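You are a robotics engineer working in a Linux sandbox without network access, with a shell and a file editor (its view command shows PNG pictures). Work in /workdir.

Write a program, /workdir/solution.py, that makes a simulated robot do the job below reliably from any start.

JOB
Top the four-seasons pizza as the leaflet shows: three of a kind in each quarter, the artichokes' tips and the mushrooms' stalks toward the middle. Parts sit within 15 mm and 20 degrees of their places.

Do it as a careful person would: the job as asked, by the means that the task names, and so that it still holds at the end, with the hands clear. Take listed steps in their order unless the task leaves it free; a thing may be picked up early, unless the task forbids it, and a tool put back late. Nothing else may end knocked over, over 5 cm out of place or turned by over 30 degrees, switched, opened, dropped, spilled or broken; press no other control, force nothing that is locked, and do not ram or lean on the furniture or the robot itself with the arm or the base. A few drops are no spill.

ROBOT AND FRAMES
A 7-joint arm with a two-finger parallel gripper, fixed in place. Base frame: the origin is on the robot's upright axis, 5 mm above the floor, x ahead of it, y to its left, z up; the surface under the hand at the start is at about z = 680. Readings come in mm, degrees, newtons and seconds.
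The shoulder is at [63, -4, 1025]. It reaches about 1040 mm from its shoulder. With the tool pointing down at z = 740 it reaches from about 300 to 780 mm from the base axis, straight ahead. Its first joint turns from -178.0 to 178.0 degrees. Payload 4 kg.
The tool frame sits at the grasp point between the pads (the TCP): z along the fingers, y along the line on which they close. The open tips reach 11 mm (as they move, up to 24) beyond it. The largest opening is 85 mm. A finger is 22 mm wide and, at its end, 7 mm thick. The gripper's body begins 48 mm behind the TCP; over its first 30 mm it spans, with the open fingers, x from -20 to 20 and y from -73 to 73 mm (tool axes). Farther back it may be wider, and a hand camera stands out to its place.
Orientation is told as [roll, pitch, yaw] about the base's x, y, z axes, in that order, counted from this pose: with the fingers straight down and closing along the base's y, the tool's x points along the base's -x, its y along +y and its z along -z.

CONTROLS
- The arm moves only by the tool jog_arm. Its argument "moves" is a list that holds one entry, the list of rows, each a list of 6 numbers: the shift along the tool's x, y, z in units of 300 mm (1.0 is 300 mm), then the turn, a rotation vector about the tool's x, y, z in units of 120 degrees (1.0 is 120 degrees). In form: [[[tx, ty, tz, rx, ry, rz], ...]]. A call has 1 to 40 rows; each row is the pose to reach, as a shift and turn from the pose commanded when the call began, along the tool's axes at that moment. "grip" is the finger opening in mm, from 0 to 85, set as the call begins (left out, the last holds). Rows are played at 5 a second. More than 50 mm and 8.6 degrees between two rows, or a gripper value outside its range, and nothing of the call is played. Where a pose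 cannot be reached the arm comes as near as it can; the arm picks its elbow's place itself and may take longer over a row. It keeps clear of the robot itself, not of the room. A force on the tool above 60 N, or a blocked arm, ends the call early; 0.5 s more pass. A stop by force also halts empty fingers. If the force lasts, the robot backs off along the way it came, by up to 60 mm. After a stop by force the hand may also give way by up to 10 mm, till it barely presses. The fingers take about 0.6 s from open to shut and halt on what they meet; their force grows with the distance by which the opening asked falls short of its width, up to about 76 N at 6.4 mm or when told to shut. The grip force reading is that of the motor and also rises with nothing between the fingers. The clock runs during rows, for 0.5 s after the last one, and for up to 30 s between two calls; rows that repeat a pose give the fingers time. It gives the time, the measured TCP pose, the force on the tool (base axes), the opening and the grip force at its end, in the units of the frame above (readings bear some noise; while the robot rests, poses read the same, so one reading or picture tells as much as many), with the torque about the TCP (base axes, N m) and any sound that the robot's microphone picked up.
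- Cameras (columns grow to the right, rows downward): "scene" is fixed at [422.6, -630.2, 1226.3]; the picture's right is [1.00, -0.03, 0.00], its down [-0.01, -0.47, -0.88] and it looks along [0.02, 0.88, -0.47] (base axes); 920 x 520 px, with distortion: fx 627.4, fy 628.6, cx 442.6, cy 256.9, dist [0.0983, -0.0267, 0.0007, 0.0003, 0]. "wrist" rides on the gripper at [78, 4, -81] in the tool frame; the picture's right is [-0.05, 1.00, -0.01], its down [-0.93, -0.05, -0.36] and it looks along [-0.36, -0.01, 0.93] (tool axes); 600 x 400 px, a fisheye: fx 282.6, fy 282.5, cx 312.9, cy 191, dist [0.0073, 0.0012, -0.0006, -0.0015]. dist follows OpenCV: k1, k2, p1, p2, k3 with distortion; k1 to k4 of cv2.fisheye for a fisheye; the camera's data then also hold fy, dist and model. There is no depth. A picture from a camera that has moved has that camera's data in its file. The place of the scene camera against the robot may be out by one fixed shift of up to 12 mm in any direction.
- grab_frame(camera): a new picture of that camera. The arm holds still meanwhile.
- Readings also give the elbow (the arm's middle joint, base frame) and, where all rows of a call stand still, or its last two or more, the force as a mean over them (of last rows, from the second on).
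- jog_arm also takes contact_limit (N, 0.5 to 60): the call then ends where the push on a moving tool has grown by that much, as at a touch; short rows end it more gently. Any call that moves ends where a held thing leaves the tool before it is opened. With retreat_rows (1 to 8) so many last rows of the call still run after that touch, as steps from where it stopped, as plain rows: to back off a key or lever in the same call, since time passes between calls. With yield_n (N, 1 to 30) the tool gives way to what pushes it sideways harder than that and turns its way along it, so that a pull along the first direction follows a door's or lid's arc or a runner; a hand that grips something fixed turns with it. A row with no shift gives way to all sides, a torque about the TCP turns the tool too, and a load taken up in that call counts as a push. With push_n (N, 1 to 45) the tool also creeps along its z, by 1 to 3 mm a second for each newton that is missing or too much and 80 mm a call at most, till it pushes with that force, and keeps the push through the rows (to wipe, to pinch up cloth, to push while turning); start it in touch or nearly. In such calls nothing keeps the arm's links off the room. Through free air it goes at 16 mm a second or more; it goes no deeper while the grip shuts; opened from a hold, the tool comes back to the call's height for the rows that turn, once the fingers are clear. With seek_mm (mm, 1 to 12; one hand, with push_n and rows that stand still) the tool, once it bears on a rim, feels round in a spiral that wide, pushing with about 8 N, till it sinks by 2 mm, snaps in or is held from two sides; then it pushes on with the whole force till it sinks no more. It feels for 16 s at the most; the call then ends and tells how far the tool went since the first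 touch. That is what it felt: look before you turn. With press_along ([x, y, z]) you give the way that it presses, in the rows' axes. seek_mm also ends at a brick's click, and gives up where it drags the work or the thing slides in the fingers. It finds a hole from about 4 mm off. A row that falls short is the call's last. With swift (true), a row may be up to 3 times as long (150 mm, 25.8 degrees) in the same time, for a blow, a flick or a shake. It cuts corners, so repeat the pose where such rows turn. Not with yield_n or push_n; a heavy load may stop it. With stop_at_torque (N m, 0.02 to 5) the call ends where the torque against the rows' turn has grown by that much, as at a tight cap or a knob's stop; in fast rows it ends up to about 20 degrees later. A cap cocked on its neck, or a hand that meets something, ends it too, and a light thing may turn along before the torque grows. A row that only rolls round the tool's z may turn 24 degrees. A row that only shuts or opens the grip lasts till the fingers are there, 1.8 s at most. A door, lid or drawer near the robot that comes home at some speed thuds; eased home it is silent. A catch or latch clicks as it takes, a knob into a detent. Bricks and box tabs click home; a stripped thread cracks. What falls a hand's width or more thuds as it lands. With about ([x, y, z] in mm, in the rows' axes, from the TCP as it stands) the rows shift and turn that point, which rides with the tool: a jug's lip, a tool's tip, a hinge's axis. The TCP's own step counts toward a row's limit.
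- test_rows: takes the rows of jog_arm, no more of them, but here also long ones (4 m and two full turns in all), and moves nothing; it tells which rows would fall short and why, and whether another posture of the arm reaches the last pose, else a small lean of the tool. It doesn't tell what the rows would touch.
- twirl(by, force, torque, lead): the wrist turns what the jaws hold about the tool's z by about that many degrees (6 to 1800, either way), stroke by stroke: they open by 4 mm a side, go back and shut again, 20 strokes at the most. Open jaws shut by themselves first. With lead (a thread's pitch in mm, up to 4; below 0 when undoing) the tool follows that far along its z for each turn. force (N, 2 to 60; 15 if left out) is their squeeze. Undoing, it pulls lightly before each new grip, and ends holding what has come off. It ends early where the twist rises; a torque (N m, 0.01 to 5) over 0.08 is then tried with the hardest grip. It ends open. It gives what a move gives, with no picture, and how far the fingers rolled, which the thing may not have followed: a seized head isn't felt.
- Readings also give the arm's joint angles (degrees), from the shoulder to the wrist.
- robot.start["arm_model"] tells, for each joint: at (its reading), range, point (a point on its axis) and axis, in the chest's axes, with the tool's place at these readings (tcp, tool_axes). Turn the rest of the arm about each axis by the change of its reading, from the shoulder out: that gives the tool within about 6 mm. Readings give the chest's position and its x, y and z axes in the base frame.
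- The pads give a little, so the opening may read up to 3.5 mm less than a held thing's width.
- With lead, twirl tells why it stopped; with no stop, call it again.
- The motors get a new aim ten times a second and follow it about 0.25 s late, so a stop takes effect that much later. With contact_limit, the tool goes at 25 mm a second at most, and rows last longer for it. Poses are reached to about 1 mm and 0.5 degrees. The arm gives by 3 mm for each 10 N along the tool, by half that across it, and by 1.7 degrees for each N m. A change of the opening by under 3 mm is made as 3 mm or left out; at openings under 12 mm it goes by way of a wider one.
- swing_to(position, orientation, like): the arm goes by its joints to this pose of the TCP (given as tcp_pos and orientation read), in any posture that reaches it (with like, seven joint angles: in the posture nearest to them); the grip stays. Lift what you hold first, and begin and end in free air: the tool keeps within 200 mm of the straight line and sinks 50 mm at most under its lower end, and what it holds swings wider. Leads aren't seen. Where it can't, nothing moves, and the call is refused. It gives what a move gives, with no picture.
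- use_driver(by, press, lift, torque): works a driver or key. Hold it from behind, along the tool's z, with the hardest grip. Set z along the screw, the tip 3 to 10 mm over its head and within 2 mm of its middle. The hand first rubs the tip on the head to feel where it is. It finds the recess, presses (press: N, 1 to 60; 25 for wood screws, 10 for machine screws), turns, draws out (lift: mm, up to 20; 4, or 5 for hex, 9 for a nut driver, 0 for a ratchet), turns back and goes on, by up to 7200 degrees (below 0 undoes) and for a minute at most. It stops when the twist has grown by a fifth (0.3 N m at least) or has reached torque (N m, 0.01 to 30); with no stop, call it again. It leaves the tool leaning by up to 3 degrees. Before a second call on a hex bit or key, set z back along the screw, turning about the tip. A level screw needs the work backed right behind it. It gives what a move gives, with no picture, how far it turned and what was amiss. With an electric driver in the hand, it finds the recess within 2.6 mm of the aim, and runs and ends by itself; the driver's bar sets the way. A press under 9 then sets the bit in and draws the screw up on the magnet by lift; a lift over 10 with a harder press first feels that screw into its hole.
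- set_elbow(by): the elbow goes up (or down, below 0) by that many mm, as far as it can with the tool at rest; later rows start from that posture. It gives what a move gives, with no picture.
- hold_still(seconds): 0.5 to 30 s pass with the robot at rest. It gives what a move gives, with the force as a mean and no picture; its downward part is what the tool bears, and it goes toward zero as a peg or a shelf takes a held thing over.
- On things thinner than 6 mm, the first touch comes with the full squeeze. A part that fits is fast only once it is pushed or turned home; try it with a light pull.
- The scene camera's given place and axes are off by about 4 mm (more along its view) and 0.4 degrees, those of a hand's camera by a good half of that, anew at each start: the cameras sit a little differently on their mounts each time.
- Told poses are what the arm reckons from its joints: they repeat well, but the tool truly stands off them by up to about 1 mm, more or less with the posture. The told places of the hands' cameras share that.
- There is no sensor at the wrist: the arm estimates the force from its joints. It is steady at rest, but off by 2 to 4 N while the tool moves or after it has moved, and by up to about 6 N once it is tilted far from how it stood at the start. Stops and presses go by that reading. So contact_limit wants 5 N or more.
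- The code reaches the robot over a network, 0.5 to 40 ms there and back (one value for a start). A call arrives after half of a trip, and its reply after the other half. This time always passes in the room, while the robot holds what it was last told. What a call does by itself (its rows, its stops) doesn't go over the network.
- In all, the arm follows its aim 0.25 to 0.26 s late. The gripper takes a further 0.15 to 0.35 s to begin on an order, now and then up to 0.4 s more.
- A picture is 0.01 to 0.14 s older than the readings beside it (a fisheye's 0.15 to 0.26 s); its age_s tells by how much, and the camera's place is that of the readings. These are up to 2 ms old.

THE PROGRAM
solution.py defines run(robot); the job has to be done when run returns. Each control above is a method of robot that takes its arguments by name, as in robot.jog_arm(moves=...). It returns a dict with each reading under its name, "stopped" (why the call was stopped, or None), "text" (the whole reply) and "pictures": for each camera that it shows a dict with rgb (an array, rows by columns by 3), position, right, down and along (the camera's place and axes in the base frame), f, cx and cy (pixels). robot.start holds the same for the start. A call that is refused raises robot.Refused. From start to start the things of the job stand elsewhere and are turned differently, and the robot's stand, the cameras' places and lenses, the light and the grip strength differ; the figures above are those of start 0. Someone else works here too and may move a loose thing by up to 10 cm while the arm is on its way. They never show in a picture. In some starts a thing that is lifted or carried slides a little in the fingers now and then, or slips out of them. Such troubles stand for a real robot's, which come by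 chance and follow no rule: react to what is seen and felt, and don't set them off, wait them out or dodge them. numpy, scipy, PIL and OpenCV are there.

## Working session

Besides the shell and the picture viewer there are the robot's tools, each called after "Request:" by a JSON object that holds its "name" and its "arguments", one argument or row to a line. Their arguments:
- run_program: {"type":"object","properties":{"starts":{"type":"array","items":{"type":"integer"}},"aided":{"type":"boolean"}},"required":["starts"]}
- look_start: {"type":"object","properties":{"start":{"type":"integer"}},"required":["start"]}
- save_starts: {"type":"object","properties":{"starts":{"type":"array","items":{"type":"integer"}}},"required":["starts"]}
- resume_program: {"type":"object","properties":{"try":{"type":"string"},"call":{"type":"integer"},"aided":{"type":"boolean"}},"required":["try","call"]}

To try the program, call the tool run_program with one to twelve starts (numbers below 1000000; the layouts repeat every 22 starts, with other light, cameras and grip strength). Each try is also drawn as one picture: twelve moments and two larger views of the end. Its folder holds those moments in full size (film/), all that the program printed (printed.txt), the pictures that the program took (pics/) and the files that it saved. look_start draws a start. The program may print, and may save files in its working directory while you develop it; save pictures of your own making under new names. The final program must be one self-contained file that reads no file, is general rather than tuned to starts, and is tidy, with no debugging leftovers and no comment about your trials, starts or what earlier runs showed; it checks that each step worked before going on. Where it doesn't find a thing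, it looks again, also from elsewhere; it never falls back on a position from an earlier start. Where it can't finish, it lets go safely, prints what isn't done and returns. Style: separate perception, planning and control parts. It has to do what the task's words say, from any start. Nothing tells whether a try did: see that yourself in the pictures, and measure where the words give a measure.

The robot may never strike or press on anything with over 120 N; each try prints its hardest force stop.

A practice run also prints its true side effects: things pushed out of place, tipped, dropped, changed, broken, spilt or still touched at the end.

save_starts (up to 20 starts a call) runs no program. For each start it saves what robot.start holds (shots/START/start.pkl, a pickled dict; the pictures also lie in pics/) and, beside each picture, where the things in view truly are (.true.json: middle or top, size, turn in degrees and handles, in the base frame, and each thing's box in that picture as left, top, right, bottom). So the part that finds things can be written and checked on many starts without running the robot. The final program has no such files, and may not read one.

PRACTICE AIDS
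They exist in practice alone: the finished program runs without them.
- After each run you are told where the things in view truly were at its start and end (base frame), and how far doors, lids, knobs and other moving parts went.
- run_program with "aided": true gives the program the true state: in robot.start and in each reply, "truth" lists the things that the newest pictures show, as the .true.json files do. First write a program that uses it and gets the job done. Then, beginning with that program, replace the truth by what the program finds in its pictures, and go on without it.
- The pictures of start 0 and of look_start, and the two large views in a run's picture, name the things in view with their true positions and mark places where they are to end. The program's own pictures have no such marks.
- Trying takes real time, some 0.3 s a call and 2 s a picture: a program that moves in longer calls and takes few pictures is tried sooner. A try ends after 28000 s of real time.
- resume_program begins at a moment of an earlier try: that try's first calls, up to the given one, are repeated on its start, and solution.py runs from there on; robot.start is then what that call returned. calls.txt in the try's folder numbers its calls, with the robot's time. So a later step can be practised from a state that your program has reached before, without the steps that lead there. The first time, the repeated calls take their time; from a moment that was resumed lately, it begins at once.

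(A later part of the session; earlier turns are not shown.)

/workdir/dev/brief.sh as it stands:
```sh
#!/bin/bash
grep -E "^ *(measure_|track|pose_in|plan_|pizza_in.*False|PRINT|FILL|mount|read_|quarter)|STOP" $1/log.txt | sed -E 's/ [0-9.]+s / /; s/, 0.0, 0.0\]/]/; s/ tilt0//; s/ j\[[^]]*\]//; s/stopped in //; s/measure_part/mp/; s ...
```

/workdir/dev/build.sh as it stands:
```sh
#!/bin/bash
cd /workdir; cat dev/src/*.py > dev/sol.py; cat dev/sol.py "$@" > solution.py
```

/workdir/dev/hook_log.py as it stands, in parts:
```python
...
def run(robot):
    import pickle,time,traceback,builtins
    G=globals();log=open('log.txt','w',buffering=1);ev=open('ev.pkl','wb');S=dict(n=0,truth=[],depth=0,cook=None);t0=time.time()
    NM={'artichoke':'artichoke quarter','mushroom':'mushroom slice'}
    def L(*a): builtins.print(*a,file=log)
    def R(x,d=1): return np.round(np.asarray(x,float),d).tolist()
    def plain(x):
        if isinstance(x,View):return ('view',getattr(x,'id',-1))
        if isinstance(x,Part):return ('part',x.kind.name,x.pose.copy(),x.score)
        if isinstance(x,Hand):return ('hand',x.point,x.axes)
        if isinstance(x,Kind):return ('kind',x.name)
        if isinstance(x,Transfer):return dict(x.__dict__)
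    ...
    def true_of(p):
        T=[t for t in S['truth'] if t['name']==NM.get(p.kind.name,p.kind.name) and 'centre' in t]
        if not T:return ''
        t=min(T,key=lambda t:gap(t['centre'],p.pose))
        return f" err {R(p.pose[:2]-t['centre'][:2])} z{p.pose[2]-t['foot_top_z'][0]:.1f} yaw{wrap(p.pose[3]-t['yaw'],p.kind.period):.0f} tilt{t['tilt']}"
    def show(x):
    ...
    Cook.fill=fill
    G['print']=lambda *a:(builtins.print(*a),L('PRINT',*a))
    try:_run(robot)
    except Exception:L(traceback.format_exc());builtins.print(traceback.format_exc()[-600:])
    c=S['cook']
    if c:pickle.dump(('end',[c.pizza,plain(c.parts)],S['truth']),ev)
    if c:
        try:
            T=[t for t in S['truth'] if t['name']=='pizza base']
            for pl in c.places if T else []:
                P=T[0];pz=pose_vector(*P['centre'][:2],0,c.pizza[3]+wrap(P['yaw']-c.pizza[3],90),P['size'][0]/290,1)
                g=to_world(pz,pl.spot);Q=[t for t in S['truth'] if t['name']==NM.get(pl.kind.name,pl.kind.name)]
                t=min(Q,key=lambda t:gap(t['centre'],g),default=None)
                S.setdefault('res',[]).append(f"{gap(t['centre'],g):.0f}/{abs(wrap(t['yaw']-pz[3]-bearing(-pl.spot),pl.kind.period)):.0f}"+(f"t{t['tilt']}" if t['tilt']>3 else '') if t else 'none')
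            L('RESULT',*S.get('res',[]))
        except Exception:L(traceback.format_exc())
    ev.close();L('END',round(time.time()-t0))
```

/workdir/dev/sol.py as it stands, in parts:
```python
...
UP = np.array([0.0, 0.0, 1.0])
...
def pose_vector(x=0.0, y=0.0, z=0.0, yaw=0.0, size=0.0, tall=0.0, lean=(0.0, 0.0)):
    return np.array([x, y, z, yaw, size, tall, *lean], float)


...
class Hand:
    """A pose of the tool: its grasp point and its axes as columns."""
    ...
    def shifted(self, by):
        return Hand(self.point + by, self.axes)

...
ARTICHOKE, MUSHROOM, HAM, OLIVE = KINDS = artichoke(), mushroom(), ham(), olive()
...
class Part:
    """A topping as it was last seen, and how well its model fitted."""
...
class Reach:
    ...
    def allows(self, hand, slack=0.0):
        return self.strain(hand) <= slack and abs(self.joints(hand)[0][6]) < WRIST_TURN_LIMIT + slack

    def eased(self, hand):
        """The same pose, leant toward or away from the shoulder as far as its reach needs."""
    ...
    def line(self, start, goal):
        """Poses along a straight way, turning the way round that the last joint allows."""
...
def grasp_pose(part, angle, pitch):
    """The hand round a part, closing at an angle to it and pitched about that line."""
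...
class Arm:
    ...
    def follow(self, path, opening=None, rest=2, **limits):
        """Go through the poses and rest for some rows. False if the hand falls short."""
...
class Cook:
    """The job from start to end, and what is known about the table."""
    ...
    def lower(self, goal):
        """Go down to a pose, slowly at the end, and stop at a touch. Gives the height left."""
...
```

```bash
cd /workdir; tail -n 2 runs/011_start{8,16}/log.txt | cut -c1-150; cat runs/011_start8/printed.txt; dmesg 2>/dev/null | tail -3; cat /sys/fs/cgroup/memory.events 2>/dev/null; cat > dev/lg.sh <<'E'
#!/bin/bash
# lg.sh run t_from t_to : condensed log between sim times
awk -v a=$2 -v b=$3 '/^    t[0-9]+\//{split(substr($1,2),x,"/");t=x[1]+0} t>=a&&t<=b' runs/$1/log.txt | sed -E 's/ [0-9.]+s / /; s/ \[[0-9.]+, 0.95, 0.0, 0.0\]//g; s/ tilt0//; s/stopped in //; s/; the commanded.*//; s/the force on the tool changed by as much as was asked/touch/; s/measure_part/mp/; s/pose_in_hand/pih/; s/plan_transfer/plan/; s/^ +//; s/,//g; s/\/[0-9]+ at / /; s/ off 0\.[0-9] 0\.[0-9]//' | if [ -z "$J" ]; then sed -E 's/ j\[[^]]*\]//'; else cat; fi | cut -c1-${4:-150} | head -${N:-70}
E
J=1 bash dev/lg.sh 011_start7 245 290
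```

```text
==> runs/011_start8/log.txt <==
    t72/114 at [385.4, 552.3, 1050.7] y-42 l12 off 0.9 0.3 w85.0/85.2 g0.0 F[-2.2, -0.5, 0.2] j[53, 50, -1, 29, -11, 99, 82]  
    t74/116 at [353.7, 568.6, 1051.0] y-40 l12 off 1.1 0.1 w85.0/85.2 g0.0 F[-0.3, 0.1, 1.5] j[56, 49, -1, 30, -11, 98, 81]  

==> runs/011_start16/log.txt <==
    t73/115 at [560.0, 447.7, 1154.4] y-59 l22 off 0.3 0.4 w85.0/85.2 g0.0 F[0.4, -2.4, -1.2] j[35, 41, -1, 28, -11, 91, 82]  
    t75/117 at [532.9, 473.5, 1154.1] y-57 l20 off 0.6 0.2 w85.0/85.2 g0.0 F[2.0, -1.2, -4.9] j[38, 44, -2, 23, -11, 96, 80]  
t246 [596.8 257.1 867.9] y-155 l0 w48.9/48.7 g0.1 F[-0.6 0.7 0.9] j[21 48 -8 66 7 65 -5]  
track[72] mush [598.8 256.0 841.4 242.5] s0.77 err [-0.2 -0.0] z1.4 yaw-1 tilt1
t248 [596.8 257.2 868.4] y-156 l0 w31.2/31.6 g3.0 F[-0.4 1.1 2.2] j[21 48 -8 66 7 65 -5]  
t252 [381.0 430.1 906.2] y-141 l0 w31.2/31.6 g3.6 F[-0.2 1.7 0.8] j[45 38 -13 78 9 64 -21]  
pih[73] mush [383.1 430.0 879.2 -103.8] [1.01 0.95 -0.08 -0.06] s0.77 err [0.1 0.0] z1.2 yaw-1 tilt1
pizza_in_place[73] True
t255 [381.4 429.8 878.7] y-139 l0 w31.2/31.6 g3.7 F[-0.7 1.7 0.1] j[45 40 -13 80 10 60 -20]  
t256 [381.5 429.8 878.7] y-139 l0 w41.3/41.2 g0.1 F[-0.8 1.7 0.2] j[45 40 -13 80 10 60 -20]  
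t258 [381.3 429.8 910.7] y-139 l0 w41.3/41.2 g0.0 F[-0.3 0.8 0.5] j[45 38 -13 78 9 64 -19]  
track[74] mush [383.8 430.1 850.8 -102.8] [1.01 0.95 -0.08 -0.07] s0.83 err [0.8 1.1] z2.8 yaw0 tilt1
FILL mushroom [-80.0 32.0]
t261 [527.0 103.2 935.9] y174 l0 w41.3/41.2 g0.0 F[0.3 1.1 0.3] j[12 28 0 89 0 61 -18]  
t263 [518.4 24.4 936.6] y174 l0 w41.3/41.2 g0.0 F[-0.6 0.9 -0.5] j[3 26 1 93 0 60 -8]  
mp[76] mush [558.8 52.4 841.8 124.9] s0.81 err [0.8 0.4] z1.8 yaw1 tilt1
plan[76] [90.0 0.0 53.3 0.0 40.9]
t266 [559.9 50.4 896.0] y125 l0 w53.3/53.1 g0.0 F[-0.3 0.6 0.5] j[12 34 11 88 -7 58 -54]  
track[77] mush [558.6 51.7 841.8 123.5] s0.83 err [0.6 -0.3] z1.8 yaw-0 tilt1
t269 [559.9 50.1 871.0] y124 l0 off 2.8 0.2 w53.3/53.6 g0.7 F[-0.5 1.4 3.9] j[12 36 11 89 -7 54 -55]  
track[78] mush [558.6 51.7 841.8 123.1] s0.82 err [0.6 -0.3] z1.8 yaw-1 tilt1
t271 [560.6 50.0 872.8] y123 l0 off 4.7 0.3 w35.6/35.7 g0.7 F[-0.5 0.8 8.7] j[12 36 11 89 -7 55 -55]  
t274 [560.9 50.3 873.6] y124 l0 off 5.5 0.3 w53.3/53.6 g0.0 F[-1.0 1.1 0.0] j[12 36 11 89 -7 55 -55]  
t276 [560.8 50.6 874.6] y124 l0 off 6.5 0.3 w34.4/34.5 g0.1 F[-0.5 0.1 2.0] j[12 36 11 89 -7 55 -55]  
t278 [561.2 50.6 873.5] y124 l0 off 1.2 0.0 w53.3/53.6 g0.1 F[0.1 0.0 0.1] j[12 36 11 89 -7 55 -55]  
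PRINT mushroom: the fingers closed on nothing
t279 [559.6 49.7 900.3] y124 l0 off 6.5 0.0 w53.3/53.6 g0.0 F[-1.2 0.8 0.2] j[12 34 11 87 -7 59 -55]  
PRINT Stopped: a move ended early.
t281 [558.9 49.6 932.4] y124 l0 w53.3/53.6 g0.0 F[-1.1 0.8 -1.3] j[13 31 12 85 -6 63 -56]  
PRINT Not done: these places are empty or off: mushroom mushroom ham rose ham rose ham rose olive olive olive.
RESULT 3/3 2/1 2/1 2/1 47/24 49/22 305/134 317/157 352/111 309/7 287/30 351/16
END 463
```

```bash
cd /workdir; for s in 11 20 1 5; do echo == $s; awk '/^    t[0-9]+\//{split(substr($1,2),x,"/");t=x[1]} /PRINT|FILL/{printf "%s:%s %s %s %s %s| ",t,substr($1,1,1),substr($2,1,3),$(NF-1),$NF,""}' runs/011_start$s/log.txt | sed -E 's/F (...) [^|]*\|/F \1|/g' | cut -c1-900; echo; done
```

```text
== 11
121:F art| 148:F art| 166:P art on nothing | 200:P art the fingers | 224:F art| 332:F mus| 361:F mus| 392:F mus| 405:P mus beside it | 434:F ham| 456:P ham on nothing | 489:P ham on nothing | 522:F ham| 544:P ham on nothing | 579:F ham| 594:P ham been seen | 607:P ham the fingers | 632:P ham on nothing | 641:P ham the fingers | 657:P ham the fingers | 666:P ham the fingers | 680:P ham the fingers | 687:P ham the fingers | 689:F oli| 701:P oli the fingers | 732:F oli| 752:P oli on nothing | 780:F oli| 793:P oli beside it | 831:F ham| 849:P ham the fingers | 857:P ham the fingers | 870:P ham the fingers | 882:P ham the fingers | 890:P ham the fingers | 898:P ham the fingers | 914:P ham the fingers | 922:P ham the fingers | 931:F ham| 942:P ham the fingers | 951:P ham the fingers | 959:P ham the fingers | 974:P ham the fingers | 982:P ham the fingers | 990:P ham the fingers | 998:P ham the 

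== 20
130:F art| 161:F art| 193:P art the fingers | 225:F art| 347:F mus| 376:F mus| 407:F mus| 433:F ham| 459:F ham| 486:F ham| 511:P ham the fingers | 524:P ham the fingers | 538:P ham been seen | 556:P ham the fingers | 618:F oli| 646:F oli| 677:F oli| 690:P oli beside it | 709:P oli beside it | 731:P oli beside it | 741:P oli the fingers | 752:P oli beside it | 765:P oli beside it | 778:P oli beside it | 791:P oli beside it | 806:F oli| 816:P oli the fingers | 827:P oli beside it | 838:P oli beside it | 854:P oli beside it | 866:P oli beside it | 880:P oli beside it | 891:P oli beside it | 902:P oli beside it | 909:F oli| 925:P oli beside it | 942:P oli beside it | 958:P oli beside it | 971:P oli beside it | 985:P oli beside it | 996:P oli beside it | 1011:P oli beside it | 1021:P oli the fingers | 1034:P Not off: olive. | 

== 1
133:F art| 164:F art| 200:P art on nothing | 235:F art| 243:P art the fingers | 257:P art been seen | 291:F mus| 320:F mus| 339:P mus on nothing | 361:P mus on nothing | 377:P mus been seen | 401:F mus| 415:P mus beside it | 428:P mus beside it | 441:P mus beside it | 465:F ham| 500:F ham| 530:F ham| 548:P ham on nothing | 566:P ham the fingers | 578:P ham of reach | 583:P ham of reach | 652:F oli| 677:F oli| 719:P oli the fingers | 727:P oli the fingers | 734:P oli the fingers | 745:P oli the fingers | 746:F oli| 783:P All their places. | 

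== 5
124:F art| 159:F art| 185:F art| 217:F mus| 245:F mus| 270:F mus| 299:F ham| 323:F ham| 357:F ham| 385:F oli| 396:P oli beside it | 431:F oli| 453:P oli on nothing | 466:P oli beside it | 478:P oli beside it | 506:F oli| 535:P oli on nothing | 562:P oli on nothing | 578:P oli the fingers | 632:P All their places. | 
```

```bash
cd /workdir; bash dev/lg.sh 011_start11 150 200 125; echo; N=60 bash dev/lg.sh 011_start11 436 545 125 | grep -v "pizza_in"
```

```text
t150 [396.6 325.1 915.4] y-8 l0 w34.3/34.5 g0.1 F[-0.2 -1.7 1.6]  
t152 [407.0 404.4 915.2] y-8 l0 w34.3/34.5 g0.0 F[-2.7 -2.2 0.4]  
mp[52] arti [363.7 363.5 815.3 132.8] s0.76 err [-0.3 -1.5] z1.3 yaw1
plan[52] [270.0 0.0 41.5 0.0 4.8]
t156 [367.6 358.7 870.8] y-47 l0 w41.5/41.2 g0.0 F[-2.3 -2.2 2.1]  
track[53] arti [364.0 363.6 815.3 132.3] s0.76 err [0.0 -1.4] z1.3 yaw0
t158 [368.2 359.1 842.6] y-47 l0 w41.5/41.2 g0.2 F[-1.2 -2.1 1.2]  
track[54] arti [364.0 363.9 815.3 131.7] s0.76 err [0.0 -1.1] z1.3 yaw-0
t160 [368.2 359.2 842.8] y-47 l0 w26.7/27.5 g0.9 F[-1.1 -2.0 1.4]  
t162 [368.2 359.2 842.8] y-47 l0 w41.5/41.5 g0.1 F[-1.3 -2.2 1.2]  
t165 [368.3 359.2 843.1] y-47 l0 w26.1/26.4 g0.0 F[-1.3 -2.2 1.2] STOP row 4: the held thing left the tool
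t166 [368.3 359.2 843.1] y-48 l0 w41.5/42.0 g0.1 F[-1.2 -2.1 1.2]  
PRINT artichoke: the fingers closed on nothing
t168 [368.6 359.6 875.2] y-48 l0 w41.5/42.0 g0.1 F[-1.4 -0.8 -0.6]  
t170 [366.0 312.4 913.9] y-47 l0 w41.5/42.0 g0.1 F[-1.2 -0.3 -0.2]  
t172 [424.4 367.3 914.3] y-47 l0 w41.5/42.0 g0.1 F[-1.3 -2.1 0.0]  
mp[56] arti [363.7 364.6 816.5 133.3] s0.77 err [-0.3 -0.4] z2.5 yaw0
plan[56] [90.0 0.0 41.5 0.0 5.6]
t178 [368.6 359.9 872.1] y133 l0 w41.5/42.0 g0.1 F[-0.6 -1.5 2.8]  
t180 [368.4 360.0 872.1] y133 l0 w41.5/42.0 g0.0 F[-1.9 -1.4 1.5]  
t181 [368.4 359.9 872.0] y133 l0 w41.5/42.0 g0.1 F[-1.8 -1.4 1.6]  
track[57] arti [364.4 364.2 816.5 132.3] s0.74 err [0.4 -0.8] z2.5 yaw-1
t184 [368.8 359.7 843.7] y132 l0 w41.5/42.0 g0.0 F[-0.3 -2.2 1.6]  
track[58] arti [364.4 363.7 816.5 132.5] s0.72 err [0.4 -1.3] z2.5 yaw-0
t185 [368.9 359.8 843.8] y132 l0 w26.7/27.5 g0.7 F[-0.1 -2.2 1.8]  
t187 [368.8 359.7 843.8] y132 l0 w41.5/41.5 g0.0 F[-0.2 -2.2 1.6]  
t189 [368.8 359.7 844.0] y132 l0 w26.1/27.5 g2.2 F[-0.2 -2.1 1.6] STOP row 4: the held thing left the tool
t193 [632.9 122.4 883.6] y157 l0 w26.1/26.4 g0.1 F[-0.7 0.0 0.2]  
pih[59] arti [616.4 114.4 856.1 139.2] s0.29 err [35.4 -10.6] z29.1 yaw4
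t195 [585.0 193.7 1010.3] y158 l0 w26.1/26.4 g0.0 F[0.7 -1.7 -0.2]  
t197 [543.1 91.6 1010.1] y158 l0 w26.1/26.4 g0.0 F[0.9 -0.9 -0.9]  
t199 [644.5 49.6 1009.9] y158 l0 w26.1/26.4 g0.1 F[-1.2 -0.6 0.6]  
t200 [686.6 151.1 1009.7] y158 l0 w26.1/26.4 g0.0 F[-0.5 -2.7 0.8]  
find_parts[63] arti [581.0 125.7 826.8 133.9] s0.79 err [-0.0 0.7] z-0.2 yaw-1
PRINT artichoke: it slipped out of the fingers

t437 [366.1 413.2 914.0] y-27 l0 off 2.1 0.3 w41.6/42.0 g0.0 F[0.2 -1.5 0.8]  
t439 [402.4 483.8 914.2] y-27 l0 off 1.8 0.3 w41.6/42.0 g0.0 F[-2.5 -2.0 -0.2]  
mp[136] ham  [346.1 460.3 815.8 192.9] s0.76 err [-1.9 -0.7] z1.8 yaw-0
plan[136] [60.0 0.0 46.7 0.0 2.6]
t446 [347.0 458.8 870.8] y163 l0 off 1.8 0.1 w46.7/46.7 g0.1 F[-1.2 -2.5 0.5]  
track[137] ham  [346.8 461.1 815.8 201.3] s0.74 err [-1.2 0.1] z1.8 yaw8
t449 [349.0 459.8 842.5] y171 l0 off 2.4 0.1 w46.7/46.7 g0.0 F[-1.2 -1.2 0.3]  
track[138] ham  [347.2 460.5 815.8 195.7] s0.66 err [-0.8 -0.5] z1.8 yaw3
t451 [349.0 460.0 843.0] y171 l0 off 2.0 0.2 w30.0/30.4 g1.0 F[-1.2 -1.0 1.3]  
t452 [349.0 460.0 843.0] y171 l0 off 2.0 0.2 w46.7/47.3 g0.1 F[-1.3 -1.2 0.3]  
t454 [348.7 459.4 842.6] y171 l0 off 2.3 0.1 w29.1/29.3 g0.0 F[-1.8 -0.9 -1.2] STOP row 4: the held thing left the tool
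t456 [348.8 459.5 842.7] y171 l0 w46.7/47.3 g0.0 F[-1.8 -0.9 -1.3]  
PRINT ham rose: the fingers closed on nothing
t458 [348.3 459.8 874.6] y171 l0 w46.7/47.3 g0.0 F[-1.1 -0.9 -2.5]  
t460 [313.6 499.6 915.2] y171 l0 w46.7/47.3 g0.0 F[-1.3 -0.3 -0.3]  
t461 [301.6 420.4 914.6] y171 l0 w46.7/47.3 g0.1 F[-0.4 -0.5 0.6]  
mp[140] ham  [347.3 460.6 816.1 259.9] s0.65 err [-0.7 0.6] z2.1 yaw68
plan[140] [180.0 0.0 46.7 0.0 2.0]
t468 [347.9 461.5 872.9] y-10 l0 w46.7/47.3 g0.0 F[-3.7 -1.2 -1.5]  
t469 [348.0 461.2 873.0] y-10 l0 w46.7/47.3 g0.0 F[-3.8 -1.3 -1.3]  
track[141] ham  [346.2 459.9 816.1 265.1] s0.55 err [-1.8 -0.1] z2.1 yaw73
t472 [347.0 460.1 845.4] y-5 l0 w46.7/47.3 g0.1 F[-1.3 -1.1 -0.6]  
track[142] ham  [346.3 460.1 816.1 262.1] s0.51 err [-1.7 0.1] z2.1 yaw70
t474 [347.1 460.2 844.6] y-5 l0 w30.1/29.9 g0.0 F[-1.2 -1.0 -0.6]  
t476 [347.1 460.2 844.6] y-5 l0 w46.7/47.3 g0.1 F[-1.2 -1.1 -0.7]  
t477 [347.1 460.2 844.6] y-5 l0 w29.2/29.3 g0.0 F[-1.1 -1.1 -0.7]  
t479 [347.1 460.2 844.6] y-5 l0 w46.7/47.3 g0.0 F[-1.3 -1.1 -0.7]  
t481 [347.1 460.2 844.7] y-5 l0 w28.3/28.4 g0.9 F[-1.2 -1.1 -0.6]  
t482 [347.1 460.2 844.7] y-5 l0 w46.7/47.3 g0.0 F[-1.2 -1.1 -0.7]  
t484 [347.2 460.2 844.9] y-5 l0 w27.4/27.5 g1.1 F[-1.1 -1.1 -0.2]  
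t486 [347.2 460.2 844.9] y-5 l0 w46.7/46.7 g0.1 F[-1.1 -1.1 -0.8]  
t487 [347.4 460.7 844.6] y-5 l0 w26.5/26.7 g0.0 F[-1.6 -1.5 -0.7] STOP row 4: the held thing left the tool
t489 [347.4 460.7 844.6] y-5 l0 w46.7/46.7 g0.0 F[-1.5 -1.5 -0.8]  
PRINT ham rose: the fingers closed on nothing
t491 [346.9 460.6 876.6] y-5 l0 w46.7/47.3 g0.1 F[-1.2 -1.0 1.2]  
t492 [346.9 460.6 876.8] y-5 l0 w46.7/47.3 g0.1 F[-1.3 -1.5 1.8]  
t497 [393.6 -170.9 914.8] y-83 l0 w46.7/46.7 g0.1 F[0.6 -2.2 1.8]  
t498 [472.8 -159.9 914.6] y-83 l0 off 1.1 0.2 w46.7/46.7 g0.2 F[-2.6 -2.9 0.2]  
mp[144] ham  [421.3 -128.1 816.4 159.1] s0.76 err [-0.7 0.9] z2.4 yaw8
plan[144] [120.0 0.0 46.7 0.0 9.4]
t504 [421.9 -128.8 872.5] y-171 l0 w46.7/46.7 g0.1 F[-3.0 -2.0 2.2]  
track[145] ham  [422.0 -128.1 816.4 155.3] s0.75 err [0.0 0.9] z2.4 yaw4
t506 [422.4 -129.6 844.9] y-175 l0 w46.7/46.7 g0.1 F[-0.6 -0.9 -0.1]  
track[146] ham  [422.1 -128.3 816.4 155.4] s0.70 err [0.1 0.7] z2.4 yaw4
t508 [422.5 -129.7 845.2] y-175 l0 w30.0/30.7 g1.6 F[-0.6 -0.9 0.8]  
t514 [519.8 190.0 884.8] y-16 l0 w30.0/30.7 g1.8 F[-2.3 -3.7 0.2]  
t515 [519.9 189.9 884.9] y-16 l0 w30.0/30.7 g1.6 F[-2.4 -3.7 0.2]  
pih[147] ham  [520.4 189.9 856.1 -46.5] [0.98 0.95 -0.22 -0.04] s0.64 err [-0.6 0.9] z2.1 yaw3
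t518 [519.1 188.7 857.3] y-16 l0 w30.0/30.7 g2.0 F[-1.1 -2.8 2.5]  
t520 [519.1 188.7 857.3] y-16 l0 w39.4/39.7 g0.0 F[-1.1 -2.7 2.6]  
t522 [519.5 188.5 889.7] y-16 l0 w39.4/39.7 g0.1 F[-1.7 -1.9 0.4]  
track[148] ham  [519.6 188.3 828.1 -45.1] [0.98 0.95 -0.22 -0.04] s0.68 err [-1.4 0.3] z1.1 yaw4
FILL ham rose [-32.0 -80.0]
t528 [741.1 -109.6 906.5] y160 l0 w39.4/39.7 g0.0 F[-0.5 -2.4 1.3]  
t530 [713.2 -184.2 906.6] y160 l0 w39.4/39.7 g0.0 F[0.3 -1.2 -0.3]  
mp[150] ham  [765.7 -154.0 814.7 181.2] s0.78 err [-0.3 1.0] z0.7 yaw2
plan[150] [300.0 -10.0 46.7 0.0 12.7]
t536 [765.3 -155.4 872.0] y31 l10 off 1.0 0.1 w46.7/46.4 g0.1 F[-1.7 -0.8 -0.7]  
t537 [765.4 -155.7 872.3] y31 l10 w46.7/46.4 g0.0 F[-2.2 -1.8 -0.3]  
```

```bash
cd /workdir; cat > dev/hook_grip.py <<'E'
def run(robot):
    log=open('log.txt','w',buffering=1);c=Cook(robot);arm=c.arm;reach=c.reach
    import time
    T=robot.start['truth'];NAME={'artichoke quarter':ARTICHOKE,'mushroom slice':MUSHROOM,'ham rose':HAM,'olive':OLIVE}
    sz=[t for t in T if t['name']=='pizza base'][0]['size'][0]/290
    for kind in (ARTICHOKE,):
      P=[t for t in T if NAME.get(t['name']) is kind]
      P.sort(key=lambda t:abs(np.hypot(*t['centre'][:2])-550)+100*t['foot_top_z'][0])
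      for n,t in enumerate(P[:1]):
        part=Part(kind,pose_vector(*t['centre'][:2],t['foot_top_z'][0]+.5,t['yaw'],sz,1),1)
        O=[grasp_pose(part,a+f,p) for a,_ in kind.grips for p in(0,10,-10,20,-20,30,-30) for f in(0,180)]
        O=[o for o in O if reach.allows(o[0]) and reach.allows(o[0].shifted(30*UP))]
        g,W=O[0];top=reach.eased(g.shifted(260*UP));h=arm.commanded
        up=reach.eased(Hand(np.r_[h.point[:2],top.point[2]],h.axes))
        arm.follow(reach.line(h,up)+reach.line(up,top),W+12)
        arm.follow(reach.line(top,g.shifted(28*UP)));left=c.lower(g)
        print('W',W,file=log);k=1
        for mode,d in [('m',.3),('m',1),('m',1.4),('m',2),('m',3),('m',5),('s',1),('s',1.4),('s',2),('M',1),('M',1.4),('M',2)]:
            t0=arm.reading['time'];k=-k
            rows={'m':[[k*1.5/300,0,0,0,0,0]],'s':[[0]*6],'M':[[(i%2)*1.5/300,0,0,0,0,0] for i in range(1,9)]}[mode]
            r=robot.jog_arm(moves=[rows],grip=W-d);out=[]
            if d==1.4:print(r['text'][:200].replace('\n',' '),'...',r['text'][-100:].replace('\n',' '),list(r) if mode=='m' else '',file=log)
            for i in range(12):
                out.append(f"{r['time']-t0:.1f}:{r['gripper_width']-W:.1f}/{r['grasp_force']}"+('!' if r['stopped'] else ''))
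                r=robot.grab_frame(camera='wrist') if i<7 else robot.hold_still(seconds=.5) if i<9 else robot.jog_arm(moves=[[[0]*6]])
                if i<7:time.sleep(.08)
            print(mode,d,*out,file=log)
            arm.follow([],W+12,rest=2)
E
bash dev/build.sh dev/hook_grip.py
```

```text
(no output)
```

Request:
{"name": "run_program", "arguments": {
  "starts": [11,0],
  "aided": true
}}

```text
start 11: the program crashed; ended at 15 s after 12 calls; force stops 0; side effects: none; picture: runs/012_start11/film.png
truly, at the start (base frame, mm): artichoke quarter middle [649.0, 388.0, 825.0], turned -157.0 degrees; artichoke quarter middle [677.0, 623.0, 821.0], turned 53.0 degrees; artichoke quarter middle [364.0, 365.0, 821.0], turned 132.0 degrees; mushroom slice middle [645.0, -346.0, 821.0], turned 90.0 degrees; mushroom slice middle [455.0, 714.0, 821.0], turned 110.0 degrees; mushroom slice middle [664.0, -136.0, 825.0], turned -2.0 degrees; ham rose middle [348.0, 461.0, 823.0], turned -167.0 degrees; ham rose middle [422.0, -129.0, 823.0], turned 151.0 degrees; ham rose middle [766.0, -155.0, 823.0], turned 179.0 degrees; olive middle [674.0, -221.0, 829.0], turned -158.0 degrees; olive middle [299.0, 579.0, 825.0], turned 159.0 degrees; olive middle [444.0, -258.0, 825.0], turned 58.0 degrees; pizza base middle [552.0, 156.0, 829.0], turned -91.0 degrees; pizza tin middle [552.0, 156.0, 823.0], turned -91.0 degrees; mushroom dish middle [596.0, -125.0, 822.0], turned -82.0 degrees
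truly, at the end (base frame, mm): artichoke quarter middle [649.0, 388.0, 825.0], turned -157.0 degrees; artichoke quarter middle [677.0, 623.0, 821.0], turned 53.0 degrees; artichoke quarter middle [364.0, 365.0, 821.0], turned 132.0 degrees; mushroom slice middle [645.0, -346.0, 821.0], turned 90.0 degrees; mushroom slice middle [455.0, 714.0, 821.0], turned 110.0 degrees; mushroom slice middle [664.0, -136.0, 825.0], turned -2.0 degrees; ham rose middle [348.0, 461.0, 823.0], turned -167.0 degrees; ham rose middle [422.0, -129.0, 823.0], turned 151.0 degrees; ham rose middle [766.0, -155.0, 823.0], turned 179.0 degrees; olive middle [674.0, -221.0, 829.0], turned -158.0 degrees; olive middle [299.0, 579.0, 825.0], turned 159.0 degrees; olive middle [444.0, -258.0, 825.0], turned 58.0 degrees; artichoke dish middle [558.0, 418.0, 822.0], turned -90.0 degrees; pizza base middle [552.0, 156.0, 829.0], turned -91.0 degrees; pizza tin middle [552.0, 156.0, 823.0], turned -91.0 degrees; ham dish middle [468.0, 601.0, 822.0], turned -109.0 degrees
Traceback (most recent call last):
  File "solution.py", line 1682, in run
    out.append(f"{r['time']-t0:.1f}:{r['gripper_width']-W:.1f}/{r['grasp_force']}"+('!' if r['stopped'] else ''))
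                  ~^^^^^^^^
KeyError: 'time'

start 0: the program crashed; ended at 13 s after 6 calls; force stops 0; side effects: qs artichoke0 is still touched; picture: runs/012_start0/film.png
truly, at the start (base frame, mm): artichoke quarter middle [165.0, 658.0, 686.0], turned -177.0 degrees; artichoke quarter middle [777.0, 239.0, 686.0], turned 173.0 degrees; artichoke quarter middle [454.0, 690.0, 686.0], turned 10.0 degrees; mushroom slice middle [546.0, 87.0, 690.0], turned -70.0 degrees; mushroom slice middle [345.0, 620.0, 690.0], turned 133.0 degrees; mushroom slice middle [217.0, 414.0, 686.0], turned -35.0 degrees; ham rose middle [499.0, 590.0, 688.0], turned 61.0 degrees; ham rose middle [590.0, 131.0, 692.0], turned -80.0 degrees; ham rose middle [263.0, 618.0, 692.0], turned -31.0 degrees; olive middle [626.0, -107.0, 689.0], turned 114.0 degrees; olive middle [838.0, 166.0, 689.0], turned -148.0 degrees; olive middle [496.0, -20.0, 689.0], turned 141.0 degrees; pizza base middle [486.0, 320.0, 692.0], turned -90.0 degrees; pizza tin middle [486.0, 320.0, 687.0], turned -90.0 degrees; artichoke dish middle [362.0, 491.0, 687.0], turned -55.0 degrees; mushroom dish middle [605.0, 134.0, 687.0], turned -53.0 degrees
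truly, at the end (base frame, mm): artichoke quarter middle [164.0, 658.0, 686.0], turned -177.0 degrees; artichoke quarter middle [777.0, 239.0, 686.0], turned 173.0 degrees; artichoke quarter middle [454.0, 690.0, 686.0], turned 10.0 degrees; mushroom slice middle [546.0, 87.0, 690.0], turned -70.0 degrees; mushroom slice middle [345.0, 620.0, 690.0], turned 133.0 degrees; mushroom slice middle [217.0, 414.0, 686.0], turned -35.0 degrees; ham rose middle [499.0, 590.0, 688.0], turned 61.0 degrees; ham rose middle [590.0, 131.0, 692.0], turned -80.0 degrees; ham rose middle [263.0, 618.0, 692.0], turned -31.0 degrees; olive middle [626.0, -107.0, 689.0], turned 114.0 degrees; olive middle [838.0, 166.0, 689.0], turned -148.0 degrees; olive middle [496.0, -20.0, 689.0], turned 141.0 degrees; portion ring middle [121.0, 718.0, 684.0], turned -77.0 degrees; colour button middle [199.0, 759.0, 687.0], turned -34.0 degrees; ham dish middle [285.0, 606.0, 687.0], turned -53.0 degrees; pump knob middle [149.0, 791.0, 691.0], turned -1.0 degrees
Traceback (most recent call last):
  File "solution.py", line 1682, in run
    out.append(f"{r['time']-t0:.1f}:{r['gripper_width']-W:.1f}/{r['grasp_force']}"+('!' if r['stopped'] else ''))
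                  ~^^^^^^^^
KeyError: 'time'
```

```bash
cd /workdir; cat runs/012_start{11,0}/log.txt | cut -c1-600
```

```text
W 27.309574140849918
W 24.39396124325026
```

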